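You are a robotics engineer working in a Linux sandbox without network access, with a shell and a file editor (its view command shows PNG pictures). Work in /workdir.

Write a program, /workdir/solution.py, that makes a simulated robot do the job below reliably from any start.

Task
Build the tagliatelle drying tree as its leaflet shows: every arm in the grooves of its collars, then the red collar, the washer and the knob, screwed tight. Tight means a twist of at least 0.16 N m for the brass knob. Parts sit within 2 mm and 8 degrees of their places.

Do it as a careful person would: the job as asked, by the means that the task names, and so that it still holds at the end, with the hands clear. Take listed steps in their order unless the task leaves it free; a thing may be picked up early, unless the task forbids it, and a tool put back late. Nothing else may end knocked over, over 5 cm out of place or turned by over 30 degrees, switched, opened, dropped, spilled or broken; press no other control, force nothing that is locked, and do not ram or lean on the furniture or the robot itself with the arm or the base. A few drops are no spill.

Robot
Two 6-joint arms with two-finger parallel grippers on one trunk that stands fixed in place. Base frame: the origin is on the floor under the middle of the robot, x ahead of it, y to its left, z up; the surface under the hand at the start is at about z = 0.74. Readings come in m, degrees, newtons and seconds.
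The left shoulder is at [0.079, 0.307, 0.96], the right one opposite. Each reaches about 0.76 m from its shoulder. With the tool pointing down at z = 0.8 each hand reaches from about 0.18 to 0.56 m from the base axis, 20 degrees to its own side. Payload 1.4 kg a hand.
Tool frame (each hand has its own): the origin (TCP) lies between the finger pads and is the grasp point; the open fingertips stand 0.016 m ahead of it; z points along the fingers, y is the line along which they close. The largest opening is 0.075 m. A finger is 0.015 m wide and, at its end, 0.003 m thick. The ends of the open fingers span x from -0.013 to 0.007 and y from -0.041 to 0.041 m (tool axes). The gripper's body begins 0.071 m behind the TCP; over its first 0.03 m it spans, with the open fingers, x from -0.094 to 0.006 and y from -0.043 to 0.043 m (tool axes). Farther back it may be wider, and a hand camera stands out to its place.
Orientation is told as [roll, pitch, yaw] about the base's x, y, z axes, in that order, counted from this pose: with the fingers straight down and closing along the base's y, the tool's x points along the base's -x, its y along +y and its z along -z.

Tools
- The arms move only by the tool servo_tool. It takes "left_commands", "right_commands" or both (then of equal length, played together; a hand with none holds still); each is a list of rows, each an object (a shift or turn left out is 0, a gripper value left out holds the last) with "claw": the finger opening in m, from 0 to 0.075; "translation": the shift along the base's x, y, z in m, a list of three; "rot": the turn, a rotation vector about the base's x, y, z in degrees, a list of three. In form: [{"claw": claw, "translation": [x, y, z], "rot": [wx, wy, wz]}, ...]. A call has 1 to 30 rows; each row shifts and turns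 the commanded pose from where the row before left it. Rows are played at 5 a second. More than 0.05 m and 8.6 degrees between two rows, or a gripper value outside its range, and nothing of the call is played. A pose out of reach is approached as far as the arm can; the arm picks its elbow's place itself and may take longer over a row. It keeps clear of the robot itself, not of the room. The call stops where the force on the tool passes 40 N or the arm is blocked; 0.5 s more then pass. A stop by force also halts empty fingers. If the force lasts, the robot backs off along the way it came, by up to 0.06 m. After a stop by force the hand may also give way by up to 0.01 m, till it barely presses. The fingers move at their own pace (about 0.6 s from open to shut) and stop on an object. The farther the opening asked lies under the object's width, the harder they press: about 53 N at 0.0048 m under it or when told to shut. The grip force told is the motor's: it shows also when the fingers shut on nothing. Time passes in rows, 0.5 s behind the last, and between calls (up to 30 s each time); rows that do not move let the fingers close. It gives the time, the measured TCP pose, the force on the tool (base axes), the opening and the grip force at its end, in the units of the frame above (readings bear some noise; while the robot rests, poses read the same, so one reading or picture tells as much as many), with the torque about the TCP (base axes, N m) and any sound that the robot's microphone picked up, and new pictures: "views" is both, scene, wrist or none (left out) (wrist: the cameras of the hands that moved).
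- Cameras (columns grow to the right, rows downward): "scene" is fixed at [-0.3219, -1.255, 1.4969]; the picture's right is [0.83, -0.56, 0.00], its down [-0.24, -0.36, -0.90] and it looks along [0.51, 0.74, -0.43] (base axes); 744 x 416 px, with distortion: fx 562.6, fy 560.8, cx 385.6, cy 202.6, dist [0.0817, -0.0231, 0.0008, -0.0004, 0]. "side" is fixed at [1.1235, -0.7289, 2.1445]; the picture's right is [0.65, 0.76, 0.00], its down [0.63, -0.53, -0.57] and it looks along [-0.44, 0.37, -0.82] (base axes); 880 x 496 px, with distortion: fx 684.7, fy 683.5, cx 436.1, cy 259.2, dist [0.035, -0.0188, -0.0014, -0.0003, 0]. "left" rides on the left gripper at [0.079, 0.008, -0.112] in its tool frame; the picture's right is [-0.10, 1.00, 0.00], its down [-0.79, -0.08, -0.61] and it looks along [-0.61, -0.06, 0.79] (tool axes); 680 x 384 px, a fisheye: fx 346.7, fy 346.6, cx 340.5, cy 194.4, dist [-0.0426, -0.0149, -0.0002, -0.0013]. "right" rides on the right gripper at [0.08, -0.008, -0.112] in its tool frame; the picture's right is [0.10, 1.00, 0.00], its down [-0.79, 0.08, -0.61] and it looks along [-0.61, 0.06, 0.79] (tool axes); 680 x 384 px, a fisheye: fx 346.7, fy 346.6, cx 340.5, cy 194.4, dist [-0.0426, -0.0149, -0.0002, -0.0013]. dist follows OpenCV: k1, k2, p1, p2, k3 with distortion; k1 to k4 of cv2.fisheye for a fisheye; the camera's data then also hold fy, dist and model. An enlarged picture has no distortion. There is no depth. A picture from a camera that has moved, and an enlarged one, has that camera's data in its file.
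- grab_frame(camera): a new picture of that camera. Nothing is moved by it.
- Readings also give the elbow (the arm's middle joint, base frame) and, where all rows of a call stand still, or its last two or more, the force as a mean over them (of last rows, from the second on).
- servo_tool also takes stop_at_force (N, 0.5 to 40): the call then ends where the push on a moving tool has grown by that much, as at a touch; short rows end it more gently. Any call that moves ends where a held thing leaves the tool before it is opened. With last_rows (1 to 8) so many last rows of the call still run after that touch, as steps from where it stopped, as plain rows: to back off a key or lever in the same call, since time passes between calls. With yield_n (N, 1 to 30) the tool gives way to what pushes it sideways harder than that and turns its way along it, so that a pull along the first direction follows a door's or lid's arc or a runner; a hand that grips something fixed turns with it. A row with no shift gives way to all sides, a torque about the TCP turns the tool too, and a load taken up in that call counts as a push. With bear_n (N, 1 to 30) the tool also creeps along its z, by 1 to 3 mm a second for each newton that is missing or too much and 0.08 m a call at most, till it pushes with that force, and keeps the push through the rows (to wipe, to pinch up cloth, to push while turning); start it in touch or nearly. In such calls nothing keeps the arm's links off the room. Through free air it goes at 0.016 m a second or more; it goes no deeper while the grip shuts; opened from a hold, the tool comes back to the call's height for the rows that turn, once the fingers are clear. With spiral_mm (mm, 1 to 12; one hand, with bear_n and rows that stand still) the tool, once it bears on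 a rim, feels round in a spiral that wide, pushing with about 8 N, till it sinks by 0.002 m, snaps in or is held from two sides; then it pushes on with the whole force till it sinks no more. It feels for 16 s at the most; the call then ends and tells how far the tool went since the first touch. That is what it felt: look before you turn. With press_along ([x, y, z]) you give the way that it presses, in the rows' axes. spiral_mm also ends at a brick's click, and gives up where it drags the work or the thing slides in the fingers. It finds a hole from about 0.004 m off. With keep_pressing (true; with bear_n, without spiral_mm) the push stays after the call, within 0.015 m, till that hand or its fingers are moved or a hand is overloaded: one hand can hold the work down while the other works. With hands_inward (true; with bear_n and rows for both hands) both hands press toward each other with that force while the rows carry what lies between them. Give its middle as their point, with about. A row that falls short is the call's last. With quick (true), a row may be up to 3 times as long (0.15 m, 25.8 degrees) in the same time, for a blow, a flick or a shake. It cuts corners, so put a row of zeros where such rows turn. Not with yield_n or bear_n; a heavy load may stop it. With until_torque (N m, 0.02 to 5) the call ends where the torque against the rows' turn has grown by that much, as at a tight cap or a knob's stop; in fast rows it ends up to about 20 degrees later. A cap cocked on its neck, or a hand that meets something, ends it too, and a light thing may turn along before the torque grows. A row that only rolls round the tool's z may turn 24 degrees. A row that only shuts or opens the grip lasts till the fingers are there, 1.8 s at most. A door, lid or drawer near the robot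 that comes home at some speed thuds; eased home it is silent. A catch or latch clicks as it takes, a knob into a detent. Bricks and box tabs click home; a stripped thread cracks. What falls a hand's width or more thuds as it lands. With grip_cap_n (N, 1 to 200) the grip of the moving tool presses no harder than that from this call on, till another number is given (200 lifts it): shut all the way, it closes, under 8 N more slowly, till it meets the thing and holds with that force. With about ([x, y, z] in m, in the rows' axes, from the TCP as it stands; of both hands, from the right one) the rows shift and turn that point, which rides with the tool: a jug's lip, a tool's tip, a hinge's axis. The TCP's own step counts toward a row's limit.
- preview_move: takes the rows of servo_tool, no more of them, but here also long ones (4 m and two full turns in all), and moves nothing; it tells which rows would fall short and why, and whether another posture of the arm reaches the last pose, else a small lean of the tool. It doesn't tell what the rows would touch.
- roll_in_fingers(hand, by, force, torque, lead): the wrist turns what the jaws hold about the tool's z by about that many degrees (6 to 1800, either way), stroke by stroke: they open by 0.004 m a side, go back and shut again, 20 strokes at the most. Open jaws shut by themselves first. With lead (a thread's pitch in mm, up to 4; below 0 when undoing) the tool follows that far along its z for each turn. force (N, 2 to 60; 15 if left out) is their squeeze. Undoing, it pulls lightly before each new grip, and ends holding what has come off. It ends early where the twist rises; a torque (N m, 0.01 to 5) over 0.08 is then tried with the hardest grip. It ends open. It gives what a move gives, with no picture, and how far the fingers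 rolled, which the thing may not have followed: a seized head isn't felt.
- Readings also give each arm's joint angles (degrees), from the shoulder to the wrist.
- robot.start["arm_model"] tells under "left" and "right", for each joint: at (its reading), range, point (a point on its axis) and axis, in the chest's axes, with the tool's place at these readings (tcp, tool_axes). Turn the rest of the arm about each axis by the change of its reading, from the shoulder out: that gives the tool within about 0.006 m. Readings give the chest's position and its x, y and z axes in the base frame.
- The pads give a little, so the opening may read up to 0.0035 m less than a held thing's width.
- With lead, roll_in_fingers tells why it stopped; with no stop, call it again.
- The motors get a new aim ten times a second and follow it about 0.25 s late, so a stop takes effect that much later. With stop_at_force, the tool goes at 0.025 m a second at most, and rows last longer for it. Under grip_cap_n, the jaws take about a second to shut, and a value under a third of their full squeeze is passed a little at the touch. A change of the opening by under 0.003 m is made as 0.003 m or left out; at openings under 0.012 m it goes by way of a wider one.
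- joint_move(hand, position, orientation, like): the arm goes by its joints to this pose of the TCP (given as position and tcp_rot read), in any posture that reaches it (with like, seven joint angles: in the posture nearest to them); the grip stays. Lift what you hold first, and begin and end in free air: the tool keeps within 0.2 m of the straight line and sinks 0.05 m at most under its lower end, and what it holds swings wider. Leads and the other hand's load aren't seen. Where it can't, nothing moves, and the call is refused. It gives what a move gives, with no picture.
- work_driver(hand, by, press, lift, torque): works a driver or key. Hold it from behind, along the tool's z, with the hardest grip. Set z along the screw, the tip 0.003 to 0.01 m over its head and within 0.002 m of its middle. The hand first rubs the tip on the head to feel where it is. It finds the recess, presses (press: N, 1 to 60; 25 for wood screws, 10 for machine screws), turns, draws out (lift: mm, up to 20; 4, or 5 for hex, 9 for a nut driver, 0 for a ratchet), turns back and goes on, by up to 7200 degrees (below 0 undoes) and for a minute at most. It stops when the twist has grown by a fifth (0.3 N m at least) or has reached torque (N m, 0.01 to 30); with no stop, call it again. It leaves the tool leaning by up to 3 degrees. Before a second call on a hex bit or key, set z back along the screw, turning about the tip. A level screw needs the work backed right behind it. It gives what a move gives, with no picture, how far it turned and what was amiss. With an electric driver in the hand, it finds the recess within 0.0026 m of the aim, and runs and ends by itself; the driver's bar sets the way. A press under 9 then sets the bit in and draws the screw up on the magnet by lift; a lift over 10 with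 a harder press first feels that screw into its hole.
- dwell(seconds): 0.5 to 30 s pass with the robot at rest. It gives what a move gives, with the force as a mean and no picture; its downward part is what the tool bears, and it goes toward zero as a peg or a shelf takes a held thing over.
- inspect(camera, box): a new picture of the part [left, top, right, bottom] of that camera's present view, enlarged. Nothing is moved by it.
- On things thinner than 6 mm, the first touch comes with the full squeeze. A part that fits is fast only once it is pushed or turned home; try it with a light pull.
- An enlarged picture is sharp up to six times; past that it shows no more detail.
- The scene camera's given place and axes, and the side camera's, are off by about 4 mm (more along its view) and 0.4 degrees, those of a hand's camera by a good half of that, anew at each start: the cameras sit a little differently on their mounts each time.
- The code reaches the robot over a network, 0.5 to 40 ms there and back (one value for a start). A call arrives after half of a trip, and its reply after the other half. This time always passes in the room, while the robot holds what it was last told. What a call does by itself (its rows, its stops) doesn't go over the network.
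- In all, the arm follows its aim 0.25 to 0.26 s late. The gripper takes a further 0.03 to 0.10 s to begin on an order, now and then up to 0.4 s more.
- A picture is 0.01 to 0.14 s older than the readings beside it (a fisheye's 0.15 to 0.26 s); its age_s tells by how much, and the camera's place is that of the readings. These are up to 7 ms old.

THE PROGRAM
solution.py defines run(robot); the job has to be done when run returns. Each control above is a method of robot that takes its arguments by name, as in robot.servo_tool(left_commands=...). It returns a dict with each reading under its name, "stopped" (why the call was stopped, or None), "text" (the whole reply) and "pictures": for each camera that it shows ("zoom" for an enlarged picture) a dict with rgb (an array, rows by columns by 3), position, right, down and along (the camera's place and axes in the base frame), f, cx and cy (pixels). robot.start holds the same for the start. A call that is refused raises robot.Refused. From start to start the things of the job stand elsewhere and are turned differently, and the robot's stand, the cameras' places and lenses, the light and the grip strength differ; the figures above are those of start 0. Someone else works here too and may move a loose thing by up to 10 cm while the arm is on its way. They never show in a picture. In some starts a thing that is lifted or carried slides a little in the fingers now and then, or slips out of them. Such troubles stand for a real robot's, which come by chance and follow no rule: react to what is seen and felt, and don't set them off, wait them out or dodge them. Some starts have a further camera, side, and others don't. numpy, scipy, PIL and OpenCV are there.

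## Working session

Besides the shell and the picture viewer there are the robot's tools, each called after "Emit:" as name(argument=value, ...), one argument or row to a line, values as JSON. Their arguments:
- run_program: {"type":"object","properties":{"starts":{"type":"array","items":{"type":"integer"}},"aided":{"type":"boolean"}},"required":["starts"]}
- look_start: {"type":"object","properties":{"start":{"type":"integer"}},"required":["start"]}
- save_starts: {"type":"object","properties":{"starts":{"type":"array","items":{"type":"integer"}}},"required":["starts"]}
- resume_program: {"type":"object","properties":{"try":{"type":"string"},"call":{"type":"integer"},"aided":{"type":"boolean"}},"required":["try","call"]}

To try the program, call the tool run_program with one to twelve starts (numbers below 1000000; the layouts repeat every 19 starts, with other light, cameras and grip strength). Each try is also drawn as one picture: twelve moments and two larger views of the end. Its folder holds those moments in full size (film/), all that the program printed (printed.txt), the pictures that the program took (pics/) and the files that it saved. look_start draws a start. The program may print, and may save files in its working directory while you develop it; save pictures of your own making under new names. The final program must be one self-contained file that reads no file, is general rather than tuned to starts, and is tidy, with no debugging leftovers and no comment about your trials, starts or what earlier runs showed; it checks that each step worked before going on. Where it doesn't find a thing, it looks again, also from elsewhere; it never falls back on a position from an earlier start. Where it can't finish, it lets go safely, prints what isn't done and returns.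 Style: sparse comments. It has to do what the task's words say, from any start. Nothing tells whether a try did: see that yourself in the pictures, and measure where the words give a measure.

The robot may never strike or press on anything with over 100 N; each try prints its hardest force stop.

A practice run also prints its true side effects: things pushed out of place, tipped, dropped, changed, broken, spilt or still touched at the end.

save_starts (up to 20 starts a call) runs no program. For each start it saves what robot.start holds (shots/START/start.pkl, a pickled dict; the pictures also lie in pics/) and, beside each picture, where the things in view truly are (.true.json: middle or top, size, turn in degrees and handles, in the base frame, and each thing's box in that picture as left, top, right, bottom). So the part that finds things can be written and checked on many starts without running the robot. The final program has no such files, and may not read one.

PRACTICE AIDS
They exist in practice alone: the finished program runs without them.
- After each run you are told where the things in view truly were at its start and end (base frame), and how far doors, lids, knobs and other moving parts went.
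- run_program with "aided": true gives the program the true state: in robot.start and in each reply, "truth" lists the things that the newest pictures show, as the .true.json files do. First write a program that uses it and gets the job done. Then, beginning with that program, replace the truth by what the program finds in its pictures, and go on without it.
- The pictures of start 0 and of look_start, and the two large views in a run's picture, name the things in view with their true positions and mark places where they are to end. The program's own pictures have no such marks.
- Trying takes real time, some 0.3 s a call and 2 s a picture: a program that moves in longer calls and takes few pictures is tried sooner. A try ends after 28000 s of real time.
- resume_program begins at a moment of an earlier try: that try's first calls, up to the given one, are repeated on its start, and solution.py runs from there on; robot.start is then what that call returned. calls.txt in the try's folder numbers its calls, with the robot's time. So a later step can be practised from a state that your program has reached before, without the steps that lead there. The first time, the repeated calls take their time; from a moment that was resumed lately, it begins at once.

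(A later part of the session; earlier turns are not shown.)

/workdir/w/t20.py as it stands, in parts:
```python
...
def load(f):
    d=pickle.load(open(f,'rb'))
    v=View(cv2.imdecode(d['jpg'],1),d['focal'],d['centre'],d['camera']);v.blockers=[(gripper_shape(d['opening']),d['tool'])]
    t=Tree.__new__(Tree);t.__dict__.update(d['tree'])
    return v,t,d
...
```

Emit:
run_program(
  starts=[130,131,132,133,134,135,136,137,138,139,140,141],
  aided=true,
)

```text
start 130: the program ran to its end; ended at 1658 s after 802 calls; force stops 0; side effects: none; picture: runs/047_start130/film.png
truly, at the start (base frame, m): marble tree foot middle [0.509, -0.025, 0.876], turned 109.0 degrees; drying arm middle [0.54, 0.37, 0.761], turned 0.0 degrees; drying arm middle [0.54, 0.322, 0.761], turned 0.0 degrees; drying arm middle [0.54, 0.274, 0.761], turned 0.0 degrees; drying arm middle [0.54, 0.226, 0.761], turned 0.0 degrees; drying arm middle [0.54, 0.178, 0.761], turned 0.0 degrees; drying arm middle [0.54, 0.13, 0.761], turned 0.0 degrees; grooved collar middle [0.597, -0.336, 0.756], turned -165.0 degrees; grooved collar middle [0.579, -0.432, 0.751], turned 157.0 degrees; grooved collar middle [0.451, -0.2, 0.756], turned 157.0 degrees; grooved collar middle [0.523, -0.249, 0.756], turned -85.0 degrees; grooved collar middle [0.506, -0.337, 0.756], turned -139.0 degrees; red top collar middle [0.587, -0.217, 0.752], turned -70.0 degrees; wide washer middle [0.443, -0.285, 0.755], turned -90.0 degrees; brass knob middle [0.427, -0.334, 0.756], turned -163.0 degrees; collar tray middle [0.515, -0.285, 0.748], turned -90.0 degrees
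truly, at the end (base frame, m): marble tree foot middle [0.509, -0.026, 0.876], turned 108.0 degrees; drying arm middle [0.51, -0.026, 0.981], turned 80.0 degrees; drying arm middle [0.51, -0.026, 0.957], turned 48.0 degrees; drying arm middle [0.51, -0.026, 0.933], turned 18.0 degrees; drying arm middle [0.51, -0.026, 0.91], turned -12.0 degrees; drying arm middle [0.51, -0.026, 0.886], turned -42.0 degrees; drying arm middle [0.51, -0.027, 0.862], turned -72.0 degrees; grooved collar middle [0.509, -0.026, 0.921], turned -177.0 degrees; grooved collar middle [0.51, -0.026, 0.969], turned -117.0 degrees; grooved collar middle [0.509, -0.026, 0.874], turned 123.0 degrees; grooved collar middle [0.51, -0.026, 0.898], turned -27.0 degrees; grooved collar middle [0.51, -0.026, 0.945], turned -147.0 degrees; red top collar middle [0.509, -0.027, 0.99], turned -101.0 degrees; wide washer middle [0.509, -0.027, 0.998], turned -40.0 degrees; brass knob middle [0.509, -0.026, 1.01], turned -41.0 degrees; collar tray middle [0.515, -0.283, 0.748], turned -90.0 degrees
The tree is built; its knob took a twist of 0.30 N m.

start 131: the program ran to its end; ended at 1707 s after 849 calls; force stops 0; side effects: none; picture: runs/047_start131/film.png
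truly, at the start (base frame, m): marble tree foot middle [0.48, 0.004, 0.876], turned 76.0 degrees; drying arm middle [0.449, 0.421, 0.761], turned -6.0 degrees; drying arm middle [0.444, 0.373, 0.761], turned -6.0 degrees; drying arm middle [0.44, 0.325, 0.761], turned -6.0 degrees; drying arm middle [0.435, 0.278, 0.761], turned -6.0 degrees; drying arm middle [0.43, 0.23, 0.761], turned -6.0 degrees; drying arm middle [0.426, 0.182, 0.761], turned -6.0 degrees; grooved collar middle [0.467, -0.407, 0.751], turned 115.0 degrees; grooved collar middle [0.502, -0.319, 0.756], turned 9.0 degrees; grooved collar middle [0.415, -0.167, 0.756], turned -110.0 degrees; grooved collar middle [0.415, -0.235, 0.756], turned -15.0 degrees; grooved collar middle [0.415, -0.303, 0.756], turned -60.0 degrees; red top collar middle [0.487, -0.167, 0.752], turned -70.0 degrees; wide washer middle [0.343, -0.235, 0.755], turned -90.0 degrees; brass knob middle [0.343, -0.297, 0.756], turned -90.0 degrees; drying arm tray middle [0.437, 0.302, 0.748], turned -96.0 degrees
truly, at the end (base frame, m): marble tree foot middle [0.479, 0.004, 0.876], turned 76.0 degrees; drying arm middle [0.48, 0.004, 0.981], turned 48.0 degrees; drying arm middle [0.48, 0.004, 0.958], turned 15.0 degrees; drying arm middle [0.48, 0.004, 0.934], turned -15.0 degrees; drying arm middle [0.48, 0.004, 0.91], turned -45.0 degrees; drying arm middle [0.479, 0.004, 0.886], turned -74.0 degrees; drying arm middle [0.48, 0.005, 0.862], turned -104.0 degrees; grooved collar middle [0.48, 0.004, 0.969], turned -148.0 degrees; grooved collar middle [0.48, 0.004, 0.946], turned -1.0 degrees; grooved collar middle [0.479, 0.004, 0.874], turned -89.0 degrees; grooved collar middle [0.479, 0.005, 0.898], turned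 -59.0 degrees; grooved collar middle [0.48, 0.004, 0.922], turned -30.0 degrees; red top collar middle [0.479, 0.004, 0.99], turned -132.0 degrees; wide washer middle [0.48, 0.004, 0.998], turned -78.0 degrees; brass knob middle [0.479, 0.004, 1.01], turned 39.0 degrees; drying arm tray middle [0.437, 0.302, 0.748], turned -96.0 degrees
The tree is built; its knob took a twist of 0.42 N m.

start 132: the program ran to its end; ended at 1773 s after 849 calls; force stops 0; side effects: none; picture: runs/047_start132/film.png
truly, at the start (base frame, m): marble tree foot middle [0.547, -0.046, 0.876], turned 26.0 degrees; drying arm middle [0.531, 0.374, 0.761], turned -1.0 degrees; drying arm middle [0.53, 0.326, 0.761], turned -1.0 degrees; drying arm middle [0.529, 0.278, 0.761], turned -1.0 degrees; drying arm middle [0.529, 0.23, 0.761], turned -1.0 degrees; drying arm middle [0.528, 0.182, 0.761], turned -1.0 degrees; drying arm middle [0.527, 0.134, 0.761], turned -1.0 degrees; grooved collar middle [0.584, -0.438, 0.751], turned -105.0 degrees; grooved collar middle [0.703, -0.325, 0.751], turned -179.0 degrees; grooved collar middle [0.515, -0.217, 0.756], turned -110.0 degrees; grooved collar middle [0.515, -0.285, 0.756], turned -15.0 degrees; grooved collar middle [0.502, -0.367, 0.756], turned -132.0 degrees; red top collar middle [0.587, -0.217, 0.752], turned -70.0 degrees; wide washer middle [0.443, -0.285, 0.755], turned -90.0 degrees; brass knob middle [0.409, -0.367, 0.756], turned 158.0 degrees; drying arm tray middle [0.529, 0.254, 0.748], turned -91.0 degrees
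truly, at the end (base frame, m): marble tree foot middle [0.512, -0.046, 0.876], turned 26.0 degrees; drying arm middle [0.512, -0.047, 0.981], turned -3.0 degrees; drying arm middle [0.512, -0.046, 0.957], turned -31.0 degrees; drying arm middle [0.512, -0.046, 0.933], turned -64.0 degrees; drying arm middle [0.512, -0.046, 0.91], turned -95.0 degrees; drying arm middle [0.512, -0.046, 0.886], turned 57.0 degrees; drying arm middle [0.512, -0.046, 0.862], turned 27.0 degrees; grooved collar middle [0.512, -0.046, 0.969], turned -16.0 degrees; grooved collar middle [0.512, -0.046, 0.945], turned 133.0 degrees; grooved collar middle [0.512, -0.046, 0.874], turned -139.0 degrees; grooved collar middle [0.512, -0.046, 0.898], turned 71.0 degrees; grooved collar middle [0.512, -0.045, 0.921], turned -79.0 degrees; red top collar middle [0.512, -0.047, 0.99], turned 176.0 degrees; wide washer middle [0.512, -0.046, 0.998], turned -69.0 degrees; brass knob middle [0.512, -0.046, 1.01], turned -121.0 degrees; collar tray middle [0.514, -0.285, 0.748], turned -90.0 degrees
The tree is built; its knob took a twist of 0.29 N m.

start 133: the program ran to its end; ended at 1881 s after 928 calls; force stops 0; side effects: none; picture: runs/047_start133/film.png
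truly, at the start (base frame, m): marble tree foot middle [0.503, -0.122, 0.876], turned 166.0 degrees; drying arm middle [0.433, 0.272, 0.761], turned 1.0 degrees; drying arm middle [0.434, 0.224, 0.761], turned 1.0 degrees; drying arm middle [0.436, 0.176, 0.761], turned 1.0 degrees; drying arm middle [0.437, 0.128, 0.761], turned 1.0 degrees; drying arm middle [0.438, 0.08, 0.761], turned 1.0 degrees; drying arm middle [0.439, 0.032, 0.761], turned 1.0 degrees; grooved collar middle [0.436, -0.557, 0.751], turned 37.0 degrees; grooved collar middle [0.613, -0.492, 0.751], turned -81.0 degrees; grooved collar middle [0.394, -0.301, 0.756], turned -133.0 degrees; grooved collar middle [0.414, -0.429, 0.756], turned -145.0 degrees; grooved collar middle [0.323, -0.329, 0.756], turned -106.0 degrees; red top collar middle [0.487, -0.317, 0.752], turned -70.0 degrees; wide washer middle [0.343, -0.385, 0.755], turned -90.0 degrees; brass knob middle [0.351, -0.465, 0.756], turned 100.0 degrees; collar tray middle [0.415, -0.385, 0.748], turned -90.0 degrees
truly, at the end (base frame, m): marble tree foot middle [0.46, -0.117, 0.876], turned 160.0 degrees; drying arm middle [0.461, -0.117, 0.981], turned -49.0 degrees; drying arm middle [0.461, -0.117, 0.958], turned -77.0 degrees; drying arm middle [0.46, -0.116, 0.934], turned 70.0 degrees; drying arm middle [0.461, -0.116, 0.91], turned 38.0 degrees; drying arm middle [0.461, -0.117, 0.886], turned 9.0 degrees; drying arm middle [0.461, -0.117, 0.862], turned -21.0 degrees; grooved collar middle [0.46, -0.116, 0.969], turned 117.0 degrees; grooved collar middle [0.46, -0.116, 0.946], turned -93.0 degrees; grooved collar middle [0.461, -0.117, 0.874], turned -6.0 degrees; grooved collar middle [0.46, -0.117, 0.922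], turned -126.0 degrees; grooved collar middle [0.46, -0.117, 0.898], turned -156.0 degrees; red top collar middle [0.46, -0.117, 0.99], turned -49.0 degrees; wide washer middle [0.46, -0.117, 0.998], turned -44.0 degrees; brass knob middle [0.46, -0.117, 1.01], turned -27.0 degrees; collar tray middle [0.416, -0.384, 0.748], turned -90.0 degrees
The tree is built; its knob took a twist of 0.57 N m.

start 134: the program ran to its end; ended at 1649 s after 807 calls; force stops 0; side effects: none; picture: runs/047_start134/film.png
truly, at the start (base frame, m): marble tree foot middle [0.473, -0.089, 0.876], turned 173.0 degrees; drying arm middle [0.537, 0.307, 0.761], turned 1.0 degrees; drying arm middle [0.538, 0.259, 0.761], turned 1.0 degrees; drying arm middle [0.539, 0.211, 0.761], turned 1.0 degrees; drying arm middle [0.54, 0.164, 0.761], turned 1.0 degrees; drying arm middle [0.541, 0.116, 0.761], turned 1.0 degrees; drying arm middle [0.541, 0.068, 0.761], turned 1.0 degrees; grooved collar middle [0.596, -0.333, 0.756], turned 49.0 degrees; grooved collar middle [0.67, -0.453, 0.751], turned 15.0 degrees; grooved collar middle [0.44, -0.255, 0.756], turned 93.0 degrees; grooved collar middle [0.51, -0.329, 0.756], turned -15.0 degrees; grooved collar middle [0.494, -0.393, 0.756], turned 7.0 degrees; red top collar middle [0.535, -0.246, 0.752], turned 21.0 degrees; wide washer middle [0.438, -0.33, 0.755], turned -90.0 degrees; brass knob middle [0.487, -0.501, 0.751], turned -52.0 degrees; collar tray middle [0.51, -0.329, 0.748], turned -90.0 degrees
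truly, at the end (base frame, m): marble tree foot middle [0.473, -0.089, 0.876], turned 173.0 degrees; drying arm middle [0.473, -0.09, 0.981], turned -37.0 degrees; drying arm middle [0.473, -0.09, 0.957], turned -64.0 degrees; drying arm middle [0.473, -0.09, 0.933], turned -96.0 degrees; drying arm middle [0.474, -0.089, 0.91], turned 53.0 degrees; drying arm middle [0.474, -0.089, 0.886], turned 23.0 degrees; drying arm middle [0.474, -0.089, 0.862], turned -6.0 degrees; grooved collar middle [0.473, -0.089, 0.921], turned 68.0 degrees; grooved collar middle [0.473, -0.09, 0.969], turned 130.0 degrees; grooved collar middle [0.474, -0.089, 0.874], turned -171.0 degrees; grooved collar middle [0.474, -0.089, 0.898], turned 38.0 degrees; grooved collar middle [0.473, -0.089, 0.945], turned 100.0 degrees; red top collar middle [0.473, -0.089, 0.99], turned -38.0 degrees; wide washer middle [0.473, -0.089, 0.998], turned -72.0 degrees; brass knob middle [0.473, -0.089, 1.01], turned 93.0 degrees; collar tray middle [0.509, -0.329, 0.748], turned -90.0 degrees
The tree is built; its knob took a twist of 0.34 N m.

start 135: the program ran to its end; ended at 1761 s after 827 calls; force stops 0; side effects: none; picture: runs/047_start135/film.png
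truly, at the start (base frame, m): marble tree foot middle [0.596, -0.029, 0.876], turned -75.0 degrees; drying arm middle [0.579, 0.362, 0.761], turned -1.0 degrees; drying arm middle [0.579, 0.314, 0.761], turned -1.0 degrees; drying arm middle [0.578, 0.266, 0.761], turned -1.0 degrees; drying arm middle [0.577, 0.218, 0.761], turned -1.0 degrees; drying arm middle [0.576, 0.17, 0.761], turned -1.0 degrees; drying arm middle [0.575, 0.122, 0.761], turned -1.0 degrees; grooved collar middle [0.746, -0.387, 0.751], turned -8.0 degrees; grooved collar middle [0.54, -0.477, 0.751], turned 14.0 degrees; grooved collar middle [0.511, -0.202, 0.756], turned 70.0 degrees; grooved collar middle [0.565, -0.285, 0.756], turned -15.0 degrees; grooved collar middle [0.565, -0.353, 0.756], turned -60.0 degrees; red top collar middle [0.637, -0.217, 0.752], turned -70.0 degrees; wide washer middle [0.493, -0.285, 0.755], turned -90.0 degrees; brass knob middle [0.433, -0.362, 0.754], turned 173.0 degrees; collar tray middle [0.565, -0.285, 0.748], turned -90.0 degrees
truly, at the end (base frame, m): marble tree foot middle [0.513, -0.041, 0.876], turned -77.0 degrees; drying arm middle [0.513, -0.041, 0.981], turned 71.0 degrees; drying arm middle [0.513, -0.041, 0.957], turned 40.0 degrees; drying arm middle [0.513, -0.041, 0.933], turned 11.0 degrees; drying arm middle [0.513, -0.041, 0.91], turned -20.0 degrees; drying arm middle [0.514, -0.041, 0.886], turned -48.0 degrees; drying arm middle [0.513, -0.041, 0.862], turned -77.0 degrees; grooved collar middle [0.513, -0.041, 0.969], turned 55.0 degrees; grooved collar middle [0.513, -0.041, 0.922], turned -4.0 degrees; grooved collar middle [0.514, -0.041, 0.898], turned -34.0 degrees; grooved collar middle [0.513, -0.04, 0.874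], turned -63.0 degrees; grooved collar middle [0.513, -0.041, 0.945], turned 26.0 degrees; red top collar middle [0.513, -0.041, 0.99], turned -110.0 degrees; wide washer middle [0.513, -0.041, 0.998], turned -71.0 degrees; brass knob middle [0.513, -0.041, 1.01], turned 9.0 degrees; collar tray middle [0.566, -0.287, 0.748], turned -90.0 degrees
The tree is built; its knob took a twist of 0.31 N m.

start 136: the program ran to its end; ended at 1771 s after 839 calls; force stops 0; side effects: none; picture: runs/047_start136/film.png
truly, at the start (base frame, m): marble tree foot middle [0.567, -0.12, 0.876], turned 91.0 degrees; drying arm middle [0.477, 0.259, 0.761], turned 0.0 degrees; drying arm middle [0.477, 0.211, 0.761], turned 0.0 degrees; drying arm middle [0.476, 0.163, 0.761], turned 0.0 degrees; drying arm middle [0.476, 0.115, 0.761], turned 0.0 degrees; drying arm middle [0.476, 0.067, 0.761], turned 0.0 degrees; drying arm middle [0.475, 0.019, 0.761], turned 0.0 degrees; grooved collar middle [0.613, -0.419, 0.751], turned 158.0 degrees; grooved collar middle [0.542, -0.54, 0.751], turned 100.0 degrees; grooved collar middle [0.394, -0.311, 0.756], turned -94.0 degrees; grooved collar middle [0.45, -0.371, 0.756], turned -20.0 degrees; grooved collar middle [0.443, -0.439, 0.756], turned -65.0 degrees; red top collar middle [0.528, -0.31, 0.752], turned -75.0 degrees; wide washer middle [0.378, -0.364, 0.755], turned -95.0 degrees; brass knob middle [0.372, -0.426, 0.756], turned -95.0 degrees; collar tray middle [0.45, -0.371, 0.748], turned -95.0 degrees
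truly, at the end (base frame, m): marble tree foot middle [0.526, -0.118, 0.876], turned 91.0 degrees; drying arm middle [0.525, -0.118, 0.982], turned 66.0 degrees; drying arm middle [0.526, -0.117, 0.958], turned 34.0 degrees; drying arm middle [0.526, -0.117, 0.934], turned 2.0 degrees; drying arm middle [0.526, -0.117, 0.91], turned -28.0 degrees; drying arm middle [0.525, -0.118, 0.862], turned -88.0 degrees; drying arm middle [0.525, -0.118, 0.886], turned -59.0 degrees; grooved collar middle [0.526, -0.117, 0.922], turned 166.0 degrees; grooved collar middle [0.525, -0.118, 0.97], turned -130.0 degrees; grooved collar middle [0.525, -0.117, 0.874], turned -74.0 degrees; grooved collar middle [0.525, -0.117, 0.898], turned -44.0 degrees; grooved collar middle [0.526, -0.117, 0.946], turned 17.0 degrees; red top collar middle [0.525, -0.118, 0.99], turned -113.0 degrees; wide washer middle [0.525, -0.118, 0.998], turned -59.0 degrees; brass knob middle [0.526, -0.118, 1.01], turned 148.0 degrees; collar tray middle [0.449, -0.372, 0.748], turned -95.0 degrees
The tree is built; its knob took a twist of 0.61 N m.

start 137: the program ran to its end; ended at 1707 s after 867 calls; force stops 0; side effects: none; picture: runs/047_start137/film.png
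truly, at the start (base frame, m): marble tree foot middle [0.512, -0.004, 0.876], turned -178.0 degrees; drying arm middle [0.552, 0.421, 0.761], turned 1.0 degrees; drying arm middle [0.554, 0.373, 0.761], turned 1.0 degrees; drying arm middle [0.555, 0.325, 0.761], turned 1.0 degrees; drying arm middle [0.556, 0.278, 0.761], turned 1.0 degrees; drying arm middle [0.557, 0.23, 0.761], turned 1.0 degrees; drying arm middle [0.558, 0.182, 0.761], turned 1.0 degrees; grooved collar middle [0.692, -0.23, 0.751], turned 116.0 degrees; grooved collar middle [0.69, -0.358, 0.751], turned -165.0 degrees; grooved collar middle [0.572, -0.209, 0.756], turned 179.0 degrees; grooved collar middle [0.501, -0.265, 0.756], turned -10.0 degrees; grooved collar middle [0.507, -0.333, 0.756], turned -55.0 degrees; red top collar middle [0.416, -0.211, 0.752], turned 129.0 degrees; wide washer middle [0.429, -0.272, 0.755], turned -85.0 degrees; brass knob middle [0.407, -0.326, 0.756], turned 93.0 degrees; collar tray middle [0.501, -0.265, 0.748], turned -85.0 degrees
truly, at the end (base frame, m): marble tree foot middle [0.491, -0.016, 0.876], turned -177.0 degrees; drying arm middle [0.491, -0.016, 0.981], turned -28.0 degrees; drying arm middle [0.491, -0.016, 0.957], turned -55.0 degrees; drying arm middle [0.491, -0.016, 0.933], turned -87.0 degrees; drying arm middle [0.492, -0.015, 0.909], turned 62.0 degrees; drying arm middle [0.492, -0.016, 0.886], turned 34.0 degrees; drying arm middle [0.492, -0.016, 0.862], turned 3.0 degrees; grooved collar middle [0.491, -0.016, 0.898], turned -132.0 degrees; grooved collar middle [0.491, -0.016, 0.969], turned -41.0 degrees; grooved collar middle [0.492, -0.016, 0.874], turned -162.0 degrees; grooved collar middle [0.491, -0.016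, 0.945], turned -71.0 degrees; grooved collar middle [0.491, -0.016, 0.921], turned -103.0 degrees; red top collar middle [0.491, -0.016, 0.989], turned 150.0 degrees; wide washer middle [0.491, -0.016, 0.997], turned -91.0 degrees; brass knob middle [0.491, -0.016, 1.009], turned 59.0 degrees; collar tray middle [0.501, -0.265, 0.748], turned -85.0 degrees
The tree is built; its knob took a twist of 0.40 N m.

start 138: the program ran to its end; ended at 1691 s after 808 calls; force stops 0; side effects: none; picture: runs/047_start138/film.png
truly, at the start (base frame, m): marble tree foot middle [0.586, 0.01, 0.876], turned -64.0 degrees; drying arm middle [0.533, 0.423, 0.761], turned 1.0 degrees; drying arm middle [0.534, 0.375, 0.761], turned 1.0 degrees; drying arm middle [0.535, 0.327, 0.761], turned 1.0 degrees; drying arm middle [0.535, 0.279, 0.761], turned 1.0 degrees; drying arm middle [0.536, 0.231, 0.761], turned 1.0 degrees; drying arm middle [0.537, 0.183, 0.761], turned 1.0 degrees; grooved collar middle [0.687, -0.223, 0.751], turned -176.0 degrees; grooved collar middle [0.682, -0.315, 0.751], turned -136.0 degrees; grooved collar middle [0.515, -0.167, 0.756], turned -110.0 degrees; grooved collar middle [0.515, -0.235, 0.756], turned -15.0 degrees; grooved collar middle [0.432, -0.185, 0.756], turned -176.0 degrees; red top collar middle [0.587, -0.167, 0.752], turned -70.0 degrees; wide washer middle [0.443, -0.235, 0.755], turned -90.0 degrees; brass knob middle [0.423, -0.279, 0.756], turned 170.0 degrees; collar tray middle [0.515, -0.235, 0.748], turned -90.0 degrees
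truly, at the end (base frame, m): marble tree foot middle [0.495, -0.021, 0.876], turned -66.0 degrees; drying arm middle [0.496, -0.022, 0.981], turned 85.0 degrees; drying arm middle [0.496, -0.021, 0.957], turned 54.0 degrees; drying arm middle [0.496, -0.022, 0.933], turned 24.0 degrees; drying arm middle [0.496, -0.021, 0.909], turned -5.0 degrees; drying arm middle [0.496, -0.022, 0.886], turned -35.0 degrees; drying arm middle [0.496, -0.022, 0.862], turned -66.0 degrees; grooved collar middle [0.496, -0.022, 0.945], turned -142.0 degrees; grooved collar middle [0.496, -0.021, 0.969], turned -111.0 degrees; grooved collar middle [0.496, -0.022, 0.898], turned 160.0 degrees; grooved collar middle [0.496, -0.022, 0.921], turned 10.0 degrees; grooved collar middle [0.495, -0.021, 0.874], turned 130.0 degrees; red top collar middle [0.496, -0.022, 0.99], turned -95.0 degrees; wide washer middle [0.496, -0.022, 0.998], turned -91.0 degrees; brass knob middle [0.495, -0.021, 1.01], turned -67.0 degrees; drying arm tray middle [0.535, 0.303, 0.748], turned -89.0 degrees
The tree is built; its knob took a twist of 0.28 N m.

start 139: the program ran to its end; ended at 1614 s after 765 calls; force stops 0; side effects: none; picture: runs/047_start139/film.png
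truly, at the start (base frame, m): marble tree foot middle [0.607, 0.057, 0.876], turned -101.0 degrees; drying arm middle [0.546, 0.461, 0.761], turned 3.0 degrees; drying arm middle [0.549, 0.413, 0.761], turned 3.0 degrees; drying arm middle [0.551, 0.366, 0.761], turned 3.0 degrees; drying arm middle [0.554, 0.318, 0.761], turned 3.0 degrees; drying arm middle [0.556, 0.27, 0.761], turned 3.0 degrees; drying arm middle [0.559, 0.222, 0.761], turned 3.0 degrees; grooved collar middle [0.683, -0.176, 0.751], turned 85.0 degrees; grooved collar middle [0.71, -0.264, 0.751], turned 12.0 degrees; grooved collar middle [0.452, -0.132, 0.756], turned 113.0 degrees; grooved collar middle [0.51, -0.202, 0.756], turned -14.0 degrees; grooved collar middle [0.511, -0.27, 0.756], turned -59.0 degrees; red top collar middle [0.581, -0.172, 0.752], turned 137.0 degrees; wide washer middle [0.438, -0.203, 0.755], turned -89.0 degrees; brass knob middle [0.439, -0.265, 0.756], turned -89.0 degrees; drying arm tray middle [0.552, 0.342, 0.748], turned -87.0 degrees
truly, at the end (base frame, m): marble tree foot middle [0.473, 0.016, 0.876], turned -95.0 degrees; drying arm middle [0.474, 0.016, 0.981], turned 54.0 degrees; drying arm middle [0.474, 0.016, 0.957], turned 23.0 degrees; drying arm middle [0.474, 0.016, 0.933], turned -7.0 degrees; drying arm middle [0.474, 0.016, 0.91], turned -36.0 degrees; drying arm middle [0.474, 0.016, 0.886], turned -66.0 degrees; drying arm middle [0.473, 0.016, 0.862], turned -95.0 degrees; grooved collar middle [0.474, 0.016, 0.969], turned 38.0 degrees; grooved collar middle [0.474, 0.016, 0.945], turned 7.0 degrees; grooved collar middle [0.473, 0.017, 0.874], turned 100.0 degrees; grooved collar middle [0.474, 0.016, 0.898], turned -51.0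 degrees; grooved collar middle [0.473, 0.016, 0.921], turned -22.0 degrees; red top collar middle [0.473, 0.016, 0.99], turned 54.0 degrees; wide washer middle [0.473, 0.015, 0.998], turned -83.0 degrees; brass knob middle [0.473, 0.016, 1.01], turned 26.0 degrees; drying arm tray middle [0.552, 0.342, 0.748], turned -87.0 degrees
The tree is built; its knob took a twist of 0.33 N m.

start 140: the program ran to its end; ended at 1762 s after 817 calls; force stops 0; side effects: none; picture: runs/047_start140/film.png
truly, at the start (base frame, m): marble tree foot middle [0.505, -0.078, 0.876], turned -95.0 degrees; drying arm middle [0.44, 0.32, 0.761], turned 0.0 degrees; drying arm middle [0.44, 0.272, 0.761], turned 0.0 degrees; drying arm middle [0.44, 0.224, 0.761], turned 0.0 degrees; drying arm middle [0.44, 0.176, 0.761], turned 0.0 degrees; drying arm middle [0.44, 0.128, 0.761], turned 0.0 degrees; drying arm middle [0.44, 0.08, 0.761], turned 0.0 degrees; grooved collar middle [0.419, -0.489, 0.751], turned 134.0 degrees; grooved collar middle [0.584, -0.439, 0.751], turned -112.0 degrees; grooved collar middle [0.396, -0.246, 0.756], turned -105.0 degrees; grooved collar middle [0.329, -0.386, 0.756], turned 132.0 degrees; grooved collar middle [0.408, -0.382, 0.756], turned -55.0 degrees; red top collar middle [0.468, -0.24, 0.752], turned -65.0 degrees; wide washer middle [0.33, -0.321, 0.755], turned -85.0 degrees; brass knob middle [0.309, -0.244, 0.756], turned 126.0 degrees; collar tray middle [0.402, -0.314, 0.748], turned -85.0 degrees
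truly, at the end (base frame, m): marble tree foot middle [0.505, -0.078, 0.876], turned -95.0 degrees; drying arm middle [0.505, -0.079, 0.981], turned 51.0 degrees; drying arm middle [0.505, -0.079, 0.957], turned 22.0 degrees; drying arm middle [0.505, -0.079, 0.934], turned -6.0 degrees; drying arm middle [0.505, -0.079, 0.91], turned -36.0 degrees; drying arm middle [0.505, -0.079, 0.862], turned -95.0 degrees; drying arm middle [0.505, -0.079, 0.886], turned -66.0 degrees; grooved collar middle [0.505, -0.078, 0.946], turned -172.0 degrees; grooved collar middle [0.505, -0.079, 0.969], turned -145.0 degrees; grooved collar middle [0.505, -0.079, 0.874], turned -80.0 degrees; grooved collar middle [0.505, -0.079, 0.922], turned 158.0 degrees; grooved collar middle [0.504, -0.078, 0.898], turned -50.0 degrees; red top collar middle [0.505, -0.079, 0.99], turned -129.0 degrees; wide washer middle [0.504, -0.079, 0.998], turned -32.0 degrees; brass knob middle [0.505, -0.078, 1.01], turned -154.0 degrees; collar tray middle [0.402, -0.314, 0.748], turned -85.0 degrees
The tree is built; its knob took a twist of 0.25 N m.

start 141: the program ran to its end; ended at 1603 s after 768 calls; force stops 0; side effects: none; picture: runs/047_start141/film.png
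truly, at the start (base frame, m): marble tree foot middle [0.469, -0.033, 0.876], turned -112.0 degrees; drying arm middle [0.484, 0.375, 0.761], turned 1.0 degrees; drying arm middle [0.484, 0.327, 0.761], turned 1.0 degrees; drying arm middle [0.485, 0.279, 0.761], turned 1.0 degrees; drying arm middle [0.486, 0.231, 0.761], turned 1.0 degrees; drying arm middle [0.486, 0.183, 0.761], turned 1.0 degrees; drying arm middle [0.487, 0.135, 0.761], turned 1.0 degrees; grooved collar middle [0.656, -0.273, 0.751], turned -84.0 degrees; grooved collar middle [0.628, -0.444, 0.751], turned -74.0 degrees; grooved collar middle [0.412, -0.207, 0.756], turned -97.0 degrees; grooved collar middle [0.465, -0.285, 0.756], turned -15.0 degrees; grooved collar middle [0.465, -0.353, 0.756], turned -60.0 degrees; red top collar middle [0.537, -0.217, 0.752], turned -70.0 degrees; wide washer middle [0.393, -0.285, 0.755], turned -90.0 degrees; brass knob middle [0.393, -0.347, 0.756], turned -90.0 degrees; collar tray middle [0.465, -0.285, 0.748], turned -90.0 degrees
truly, at the end (base frame, m): marble tree foot middle [0.469, -0.033, 0.876], turned -112.0 degrees; drying arm middle [0.469, -0.033, 0.981], turned 39.0 degrees; drying arm middle [0.469, -0.033, 0.957], turned 7.0 degrees; drying arm middle [0.47, -0.033, 0.933], turned -24.0 degrees; drying arm middle [0.47, -0.033, 0.886], turned -82.0 degrees; drying arm middle [0.47, -0.033, 0.91], turned -54.0 degrees; drying arm middle [0.469, -0.033, 0.862], turned -112.0 degrees; grooved collar middle [0.469, -0.033, 0.969], turned 23.0 degrees; grooved collar middle [0.469, -0.033, 0.945], turned -8.0 degrees; grooved collar middle [0.47, -0.033, 0.874], turned -97.0 degrees; grooved collar middle [0.469, -0.033, 0.921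], turned -38.0 degrees; grooved collar middle [0.47, -0.033, 0.898], turned -67.0 degrees; red top collar middle [0.469, -0.033, 0.99], turned -142.0 degrees; wide washer middle [0.468, -0.033, 0.998], turned -65.0 degrees; brass knob middle [0.469, -0.033, 1.01], turned 43.0 degrees; collar tray middle [0.465, -0.285, 0.748], turned -90.0 degrees
The tree is built; its knob took a twist of 0.38 N m.
```

```bash
cd /workdir; python3 w/t32.py 047; for d in runs/047_*; do echo $d; grep -E "arm turn|SETBACK| brace " $d/log.txt | cut -c1-200; done
```

```text
047_start130 244 139s drift [-0.5 -1.1  0.3] zrange -0.5 1.4 joints [ 0.1  0.   0.1 -0.1  0.   0. ] [1, 0, 2, 2] [0, 0, 1, 1]
047_start131 244 178s drift [-0.1  1.1  3.7] zrange -2.2 3.9 joints [-0.1  0.  -0.8  0.9  0.  -0.1] [0, 1, 4, 5] [-1, -1, 2, 2]
047_start132 220 188s drift [1.2 1.2 0.4] zrange -0.1 0.8 joints [-0.2  0.  -0.1  0.   0.   0. ] [1, 4, 4, 3] [0, 3, 1, 0]
047_start133 220 199s drift [-0.1 -0.6  0.2] zrange -0.6 2.1 joints [ 0.  -0.1  0.1 -0.1  0.2  0. ] [0, 4, 2, 3] [0, 3, 1, 1]
047_start134 220 202s drift [0.8 0.3 0.8] zrange -0.1 1.3 joints [-0.1  0.  -0.1  0.   0.   0. ] [1, 3, 5, 5] [1, 3, 0, -1]
047_start135 244 178s drift [0.3 1.  0.5] zrange -0.7 2.2 joints [-0.1  0.   0.   0.   0.   0. ] [1, 1, 2, 2] [-2, -3, -2, -3]
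047_start136 244 113s drift [-0.2  0.1  0.4] zrange -0.1 0.6 joints [0.  0.  0.  0.1 0.  0. ] [0, 2, 3, 4] [1, 3, 5, 6]
047_start137 220 223s drift [1.  0.1 0.7] zrange -0.7 1.3 joints [ 0.1  0.  -0.1  0.1  0.1  0. ] [0, 3, 3, 3] [0, 2, -1, -4]
047_start138 244 150s drift [0.1 0.  0.9] zrange -0.5 2.9 joints [ 0.  -0.1 -0.1  0.   0.   0. ] [1, 2, 5, 6] [0, 0, 1, 1]
047_start139 244 122s drift [ 0.5 -1.6  2.4] zrange -0.3 2.9 joints [ 0.2 -0.1 -0.3  0.   0.   0. ] [0, 1, 3, 3] [-2, -2, -1, -2]
047_start140 244 195s drift [ 2.1 -1.   4.1] zrange 0.0 4.1 joints [-0.1  0.  -0.6 -0.2 -0.3 -0.1] [1, 1, 1, 3] [-1, -3, -4, -4]
047_start141 244 152s drift [ 1.1  0.7 -0.2] zrange -0.2 1.8 joints [-0.1 -0.1  0.4 -0.6  0.   0. ] [0, 1, 4, 4] [-2, -1, 1, 0]
runs/047_start130
243 528s SETBACK the collar is not where it was
664 1475s brace 1.3800328729817175 [ 44.04 105.97 244.  ] -64.0742780021554 51.99999999999999
668 1482s arm turn 0.85 -0.9 true [np.float64(-1.0)] [569.8  71.7 986. ]
670 1487s arm turn 0.85 0.4 true [np.float64(-0.0)] [564.5  73.3 979.2]
791 1634s arm turn 0.82 0.1 true [np.float64(-0.0)] [564.1  72.1 978.4]
runs/047_start131
678 1480s brace 1.6775295105945287 [ 94.49  64.74 244.  ] -63.49040786633367 51.99999999999999
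682 1488s arm turn 0.86 0.7 true [np.float64(-0.5)] [587.2  53.7 984.4]
684 1493s arm turn 0.73 1.8 true [np.float64(1.5)] [585.5  62.  975. ]
686 1497s arm turn 0.77 3.6 true [np.float64(3.5)] [580.2  62.6 975.5]
838 1684s arm turn 0.75 1.8 true [np.float64(1.5)] [584.4  57.3 977. ]
runs/047_start132
484 1132s SETBACK the red collar was not gripped on the rod
665 1536s brace 4.810891321758088 [-83.87  78.65 220.  ] -78.9320320141816 42.0
669 1542s arm turn 0.93 -2.1 true [np.float64(-1.9)] [439.4  43.8 960.3]
671 1546s arm turn 0.93 -2.0 true [np.float64(-1.9)] [435.7  39.3 958.5]
673 1550s arm turn 0.93 -2.0 true [np.float64(-1.9)] [432.4  34.  957.8]
675 1554s arm turn 0.93 0.6 true [np.float64(0.1)] [429.5  29.4 956.8]
838 1751s arm turn 0.92 -0.4 true [np.float64(-0.9)] [431.6  32.1 956.6]
runs/047_start133
70 160s SETBACK the left hand fell short: stopped in row 6 (left hand): the held thing left the tool; the commanded pose is now the measured one
733 1632s brace 2.1211062197673285 [ -4.3  113.52 220.  ] -78.91266358625354 42.0
737 1639s arm turn 0.79 -2.9 true [np.float64(-1.8)] [473.2 -16.8 971.2]
739 1643s arm turn 0.88 -2.8 true [np.float64(-1.8)] [469.2 -15.6 964.2]
741 1647s arm turn 0.88 -2.1 true [np.float64(-0.8)] [462.3 -18.5 966.5]
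743 1651s arm turn 0.85 0.4 true [np.float64(1.2)] [456.4 -19.1 967.1]
917 1859s arm turn 0.84 0.4 true [np.float64(1.2)] [456.7 -19.9 968. ]
runs/047_start134
616 1401s brace 2.845515681421774 [-31.43 109.34 220.  ] -78.18120988770866 42.0
620 1407s arm turn 0.90 -3.9 true [np.float64(-4.2)] [456.2  29.1 958.8]
622 1411s arm turn 0.84 -3.8 true [np.float64(-4.2)] [451.2  24.6 957.2]
624 1415s arm turn 0.73 -2.7 true [np.float64(-3.2)] [447.1  23.  958.1]
626 1419s arm turn 0.87 -0.0 true [np.float64(-0.2)] [441.6  20.  959.5]
796 1627s arm turn 0.87 0.3 true [np.float64(-0.2)] [442.3  20.3 960.1]
runs/047_start135
97 251s SETBACK the collar was not gripped
657 1532s brace 1.4112486574920609 [ 54.14 101.18 244.  ] -66.08345111591693 51.99999999999999
661 1540s arm turn 0.78 0.7 true [np.float64(-0.4)] [578.1  53.8 990.9]
663 1545s arm turn 0.77 0.6 true [np.float64(-0.4)] [572.8  56.3 989.7]
665 1549s arm turn 0.77 1.9 true [np.float64(0.6)] [566.1  56.9 991.2]
816 1737s arm turn 0.80 -1.8 true [np.float64(-3.4)] [570.2  57.6 992.8]
runs/047_start136
623 1391s SETBACK the knob was not gripped on the rod
721 1613s brace 2.3039185803276263 [ 75.91  87.31 244.  ] -51.10451580855791 61.999999999999986
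725 1621s arm turn 0.80 -3.9 true [np.float64(-3.5)] [615.5 -38.7 985.2]
727 1626s arm turn 0.80 -2.4 true [np.float64(-1.5)] [612.4 -37.6 982.2]
828 1748s arm turn 0.80 1.9 true [np.float64(2.5)] [608.8 -35.3 981.6]
runs/047_start137
655 1438s brace 3.0840599435185045 [-49.11 102.83 220.  ] -71.5040264748371 42.0
659 1444s arm turn 0.94 -2.7 true [np.float64(-3.1)] [452.3  95.3 969.2]
661 1448s arm turn 0.90 -2.7 true [np.float64(-3.1)] [448.   92.6 964.2]
663 1452s arm turn 0.90 -2.8 true [np.float64(-3.1)] [442.9  89.1 965.1]
665 1455s arm turn 0.90 -0.4 true [np.float64(-0.1)] [438.5  85.5 965.6]
856 1685s arm turn 0.90 -0.6 true [np.float64(-1.1)] [438.1  85.2 965.7]
runs/047_start138
653 1483s brace 0.9941367030541198 [ 31.64 109.87 244.  ] -64.5760976149627 42.0
657 1491s arm turn 0.84 0.3 true [np.float64(0.5)] [541.9  89.  979.5]
659 1495s arm turn 0.82 0.4 true [np.float64(0.5)] [537.2  90.3 976.9]
661 1499s arm turn 0.80 0.4 true [np.float64(0.5)] [531.9  89.7 977.7]
663 1503s arm turn 0.81 1.4 true [np.float64(1.5)] [525.3  90.7 979.5]
665 1507s arm turn 0.80 3.5 true [np.float64(3.5)] [519.5  91.  980.3]
797 1668s arm turn 0.80 0.2 true [np.float64(-0.5)] [526.2  91.3 982.4]
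runs/047_start139
637 1438s brace 1.278040912289228 [ 81.46  80.24 244.  ] -61.40827831920145 42.0
641 1447s arm turn 0.77 0.2 true [np.float64(-0.2)] [570.3  79.8 992.1]
643 1451s arm turn 0.75 1.0 true [np.float64(-0.2)] [566.9  85.  991.2]
645 1455s arm turn 0.77 0.4 true [np.float64(-0.2)] [561.4  88.8 990.8]
647 1459s arm turn 0.77 1.6 true [np.float64(1.8)] [556.   91.7 993.9]
754 1591s arm turn 0.78 -2.0 true [np.float64(-2.2)] [557.8  86.8 994.4]
runs/047_start140
156 365s SETBACK the collar is not where it was
640 1520s brace 2.055043680645709 [ 83.88  78.32 244.  ] -49.31902153083171 51.99999999999999
644 1529s arm turn 0.86 -1.9 true [np.float64(-0.6)] [605.2 -14.8 990.2]
646 1533s arm turn 0.79 0.3 true [np.float64(0.4)] [601.6 -12.2 979.2]
806 1736s arm turn 0.76 -4.3 true [np.float64(-4.6)] [603.3 -12.8 982.6]
runs/047_start141
150 365s SETBACK the collar is not where it was
617 1401s brace 1.7109910920937241 [103.17  50.26 244.  ] -67.60956202305576 51.99999999999999
621 1410s arm turn 0.87 0.6 true [np.float64(-0.6)] [ 576.6   -5.3 1001.8]
623 1414s arm turn 0.79 1.4 true [np.float64(1.4)] [575.6   0.7 991.7]
625 1418s arm turn 0.79 3.5 true [np.float64(3.4)] [570.6   5.2 994.7]
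757 1580s arm turn 0.79 1.1 true [np.float64(0.4)] [575.4  -0.6 990.8]
```

```bash
cd /workdir; awk '$1>=575 && $1<=660' runs/047_start136/log.txt | cut -c1-260; grep -nE "^ *6(1[5-9]|2[0-6])\b" runs/047_start136/calls.txt | cut -c1-300
```

```text
579 1296s top 0.99 trunk 0.74 above -0.10 yaw 31.9 off -0.0 [-0.21  0.34 -1.6  -0.01 -0.15  0.03] | TRUE wide above -1 off ideal 24 tilt 0
579 1296s checkpoint add_part13
581 1302s survey t0.73 k0.83
581 1302s grasp [ 0.    0.   42.   56.   11.01]
583 1307s close 0.82 [-1.29  0.59 -1.1   1.43  3.52 -0.68]
587 1313s gripped 0.0327 [-3.09  0.23 -2.2   0.11  0.51 -0.36]
589 1315s load 0.89 [ 0.02  0.09  0.23  0.07 -0.03 -0.81] tilt 1.0 open 0.0327
594 1334s load 0.86 [ 0.5  -0.02 -0.14  0.09 -0.19 -0.7 ] tilt 0.7 open 0.0327
594 1334s   rod 0.69 0.74 [1.09 0.   1.03] [-0.09  0.05  0.24]
595 1334s   rod 0.69 0.75 [-1.22 -1.59 -1.43] [ 0.34 -0.27  0.39]
595 1334s side 0.84 depth -0.68 rise -0.52 hole [-4.07  3.79  4.65]
597 1339s load 0.84 [-0.1   0.01  0.03  0.02  0.08 -0.25] tilt 0.8 open 0.0327
597 1339s   rod 0.69 0.71 [ 0.6   1.37 -0.1 ] [-0.08 -0.    0.22]
598 1339s   rod 0.70 0.82 [-1.41 -1.27 -1.32] [ 0.5  -0.53  0.62]
598 1339s side 0.82 depth -0.42 rise -1.02 hole [-4.52  3.18  4.92]
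600 1343s load 0.84 [ 0.25 -0.01 -0.06  0.02 -0.17 -0.46] tilt 0.8 open 0.0327
600 1343s   rod 0.66 0.76 [0.63 1.68 0.27] [-0.12 -0.09  0.15]
601 1343s   rod 0.70 0.82 [-1.26 -1.23 -1.47] [ 0.29 -0.18  0.28]
601 1343s side 0.83 depth -0.73 rise -0.55 hole [-2.85  2.27  3.4 ]
603 1348s load 0.85 [ 0.12 -0.03 -0.07 -0.1  -0.04 -0.59] tilt 1.5 open 0.0327
603 1348s   rod 0.68 0.71 [0.87 1.26 0.55] [-0.15 -0.28  0.  ]
604 1348s   rod 0.69 0.80 [-1.19 -1.49 -1.75] [ 0.37 -0.37  0.47]
604 1348s side 0.83 depth -0.67 rise -0.61 hole [-1.09  0.73  4.91]
607 1360s glide [ 1.53  0.35  3.12 -0.38 -1.16  1.16] [-5.4 -7.  -5.6]
608 1360s load 0.80 [-0.23 -0.05 -0.14 -0.18  1.   -0.42] tilt 0.3 open 0.0327
608 1360s   rod 0.65 0.00 [1.13 0.35 0.24] [0. 0. 0.]
608 1360s knob started [ 0.18  0.1  -5.46] [('brass', [0.526, -0.115, 1.018], 1.007, -110.0, 0)]
611 1363s checkpoint started
615 1375s top 0.66 trunk 0.68 above 7.93 yaw 0.0 off -33.1 [0.13 1.   0.09 0.63 0.08 0.01] | TRUE brass above 7 off ideal -24 tilt 0
617 1380s stroke [0.17] -inf [ 1.09  0.16  0.38 -0.16 -0.11  0.64] ((1.006, 134.0), ([0.526, -0.115], 93.0), -117.0)
623 1391s SETBACK the knob was not gripped on the rod
628 1399s check tree 0.84 [ 0.62  0.33 -0.73] [('marble', [0.526, -0.115, 0.876], 0.74, 93.0, 0)]
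628 1399s turn 0.72 0.72 -0.3
631 1408s top 0.66 trunk 0.71 above 7.65 yaw 2.2 off -30.9 [-0.46 -0.7   0.11 -1.95  0.23  2.16] | TRUE brass above 6 off ideal 40 tilt 0
633 1414s stroke [0.15] -inf [-0.62  0.83 -1.21 -0.28 -0.14  1.07] ((1.006, 21.0), ([0.526, -0.115], 93.0), -117.0)
638 1426s stroke [0.11] -inf [-0.12  0.5   3.73 -0.68 -1.04  1.1 ] ((1.006, -89.0), ([0.526, -0.115], 93.0), -117.0)
643 1438s stroke [0.16] -inf [ 1.17  0.15  1.83 -0.94 -0.89  1.05] ((1.005, 162.0), ([0.526, -0.115], 93.0), -117.0)
648 1450s stroke [0.15] -inf [-0.24  0.66  1.32 -0.34 -0.82  1.08] ((1.005, 49.0), ([0.526, -0.115], 93.0), -117.0)
653 1462s stroke [0.16] -inf [ 0.69  0.25  1.07 -0.45 -0.86  0.89] ((1.004, -63.0), ([0.526, -0.115], 93.0), -117.0)
657 1468s top 0.74 trunk 0.71 above 5.65 yaw 3.5 off -29.5 [-0.25  0.37 -0.05  0.21 -0.13  1.36] | TRUE brass above 4 off ideal 24 tilt 0
659 1474s stroke [0.12] -inf [-0.22  0.73  1.44 -0.91 -0.93  1.21] ((1.004, -169.0), ([0.526, -0.115], 93.0), -117.0)
615:615 1374.8 s inspect
616:616 1376.4 s servo_tool
617:617 1380.3 s servo_tool
618:618 1381.2 s servo_tool
619:619 1382.1 s servo_tool
620:620 1386.7 s servo_tool
621:621 1387.8 s servo_tool
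622:622 1389.1 s servo_tool
623:623 1390.8 s servo_tool
624:624 1391.5 s servo_tool
625:625 1392.3 s servo_tool
626:626 1394.0 s servo_tool
```

```bash
cd /workdir; python3 - <<'E'
import pickle,numpy as np
L=pickle.load(open('runs/047_start136/log.pkl','rb'))
for n,a,k,r in L:
    if 606<=n<=630:
        kk={x:(v if not x.endswith('commands') else [ (c.get('claw')) for c in v][:1]+[len(v)]) for x,v in k.items()}
        print(n,a,kk,r.get('right_opening'),r.get('right_grasp_force'),r.get('right_position'),r.get('stopped'),r.get('time_s'))
E
awk '$1>=470 && $1<=500' runs/047_start132/log.txt | cut -c1-260
```

```text
606 servo_tool {'left_commands': [0.075, 17]} 0.0325 26.9 [0.5214, -0.1183, 1.0374] None 1354.5
607 servo_tool {'right_commands': [None, 22]} 0.0327 27.0 [0.5205, -0.1041, 1.0335] None 1359.5
608 inspect {'camera': 'right', 'box': [270, 0, 399, 211]} None None None None None
609 servo_tool {'right_commands': [None, 2]} 0.0327 26.3 [0.521, -0.1043, 1.0345] None 1360.5
610 servo_tool {'right_commands': [0.054000000000000006, 1]} 0.0537 0.0 [0.5231, -0.1028, 1.0341] None 1361.5
611 servo_tool {'right_commands': [None, 5]} 0.0537 0.0 [0.507, -0.087, 1.0627] None 1363.0
612 servo_tool {'right_commands': [0.06, 30]} 0.0597 0.1 [0.4819, -0.1558, 1.1153] None 1371.0
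613 servo_tool {'right_commands': [None, 6]} 0.0597 0.1 [0.5197, -0.1372, 1.0667] None 1372.7
614 servo_tool {'right_commands': [None, 8]} 0.0597 0.0 [0.5238, -0.1157, 1.041] None 1374.8
615 inspect {'camera': 'right', 'box': [226, 0, 454, 216]} None None None None None
616 servo_tool {'right_commands': [0.0, 1], 'grip_cap_n': 42} 0.0329 40.9 [0.5219, -0.1149, 1.0402] None 1376.4
617 servo_tool {'right_commands': [None, 17]} 0.0325 38.9 [0.5227, -0.1069, 1.0348] None 1380.3
618 servo_tool {'right_commands': [None, 2]} 0.0325 38.8 [0.5231, -0.1074, 1.0361] None 1381.2
619 servo_tool {'right_commands': [0.06, 1]} 0.0604 0.1 [0.525, -0.1058, 1.0373] None 1382.1
620 servo_tool {'right_commands': [None, 20]} 0.0604 0.1 [0.5229, -0.1183, 1.0411] None 1386.7
621 servo_tool {'right_commands': [None, 3]} 0.0604 0.1 [0.5191, -0.1175, 1.0333] None 1387.8
622 servo_tool {'right_commands': [None, 3]} 0.0604 0.0 [0.5276, -0.1173, 1.0503] None 1389.1
623 servo_tool {'right_commands': [0.0, 1], 'grip_cap_n': 42} 0.0 0.0 [0.527, -0.1152, 1.0561] None 1390.8
624 servo_tool {'left_commands': [None, 1]} 0.0 0.1 [0.5273, -0.116, 1.0561] None 1391.5
625 servo_tool {'right_commands': [None, 1]} 0.0 0.1 [0.5274, -0.1161, 1.0562] None 1392.3
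626 servo_tool {'right_commands': [None, 6]} 0.0 0.1 [0.5225, -0.141, 1.0986] None 1394.0
627 servo_tool {'right_commands': [None, 21]} 0.0 0.0 [0.3247, -0.1928, 1.0263] None 1399.0
628 inspect {'camera': 'right', 'box': [140, 0, 540, 60]} None None None None None
629 servo_tool {'right_commands': [0.06, 23]} 0.0598 0.1 [0.5176, -0.1392, 1.0544] None 1406.5
630 servo_tool {'right_commands': [None, 7]} 0.0598 0.1 [0.5233, -0.1176, 1.0386] None 1408.4
470 1098s   rod 0.67 0.71 [-0.17 -0.11 -0.96] [-0.15  0.04  0.  ]
470 1098s side 0.70 depth -0.95 rise 0.21 hole [-0.54  0.53 -8.23]
472 1105s glide [ 0.35  0.53  0.67  0.35 -0.14  0.16] [-9.1 -9.  -5.8]
473 1105s load 0.79 [ 0.04 -0.01 -0.02 -0.   -0.1   0.18] tilt 0.4 open 0.0409
473 1105s bottom -1.2579328855190086 0.71 short 10.6
474 1106s glide [ 0.89 -0.49  3.08  0.15 -0.17 -0.18] [7.3 7.4 3.6]
479 1116s top 0.90 trunk 0.69 above 2.84 yaw 6.6 off 9.2 [-0.99 -0.77  1.34 -2.97  1.42 -1.14] | TRUE red above 0 off ideal 9 tilt 4
479 1116s checkpoint add_part11
479 1116s regrip left -32.68415940326543 45.0 0.9459790973844553
482 1126s seen shift 0.70 [ 1.52  0.74 -0.61]
484 1132s regripped [ 1.52  0.74 -0.61] 0.0074 [ 3.39 -2.76 10.21 -1.4  -1.4  -0.55]
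484 1132s SETBACK the red collar was not gripped on the rod
492 1146s check tree 0.69 [ 0.65 -0.69  0.73] [('marble', [0.512, -0.045, 0.876], 0.74, 27.0, 0)]
492 1146s turn 0.69 0.70 0.4
494 1151s top 0.91 trunk 0.66 above 2.13 yaw 5.2 off 7.8 [-0.09 -0.41  0.63 -2.61  1.07 -1.34] | TRUE red above -1 off ideal 7 tilt 3
494 1151s regrip left -33.36773136218736 45.0 0.939143377795236
497 1161s seen shift 0.72 [ 0.51  1.26 -0.63]
499 1165s regripped [ 0.51  1.26 -0.63] 0.0403 [ 1.15 -0.65  3.58 -0.52 -0.42 -0.25]
500 1167s glide [ 0.25  0.35  0.12  0.11 -0.05  0.18] [-4.2  3.1 -3.1]
```

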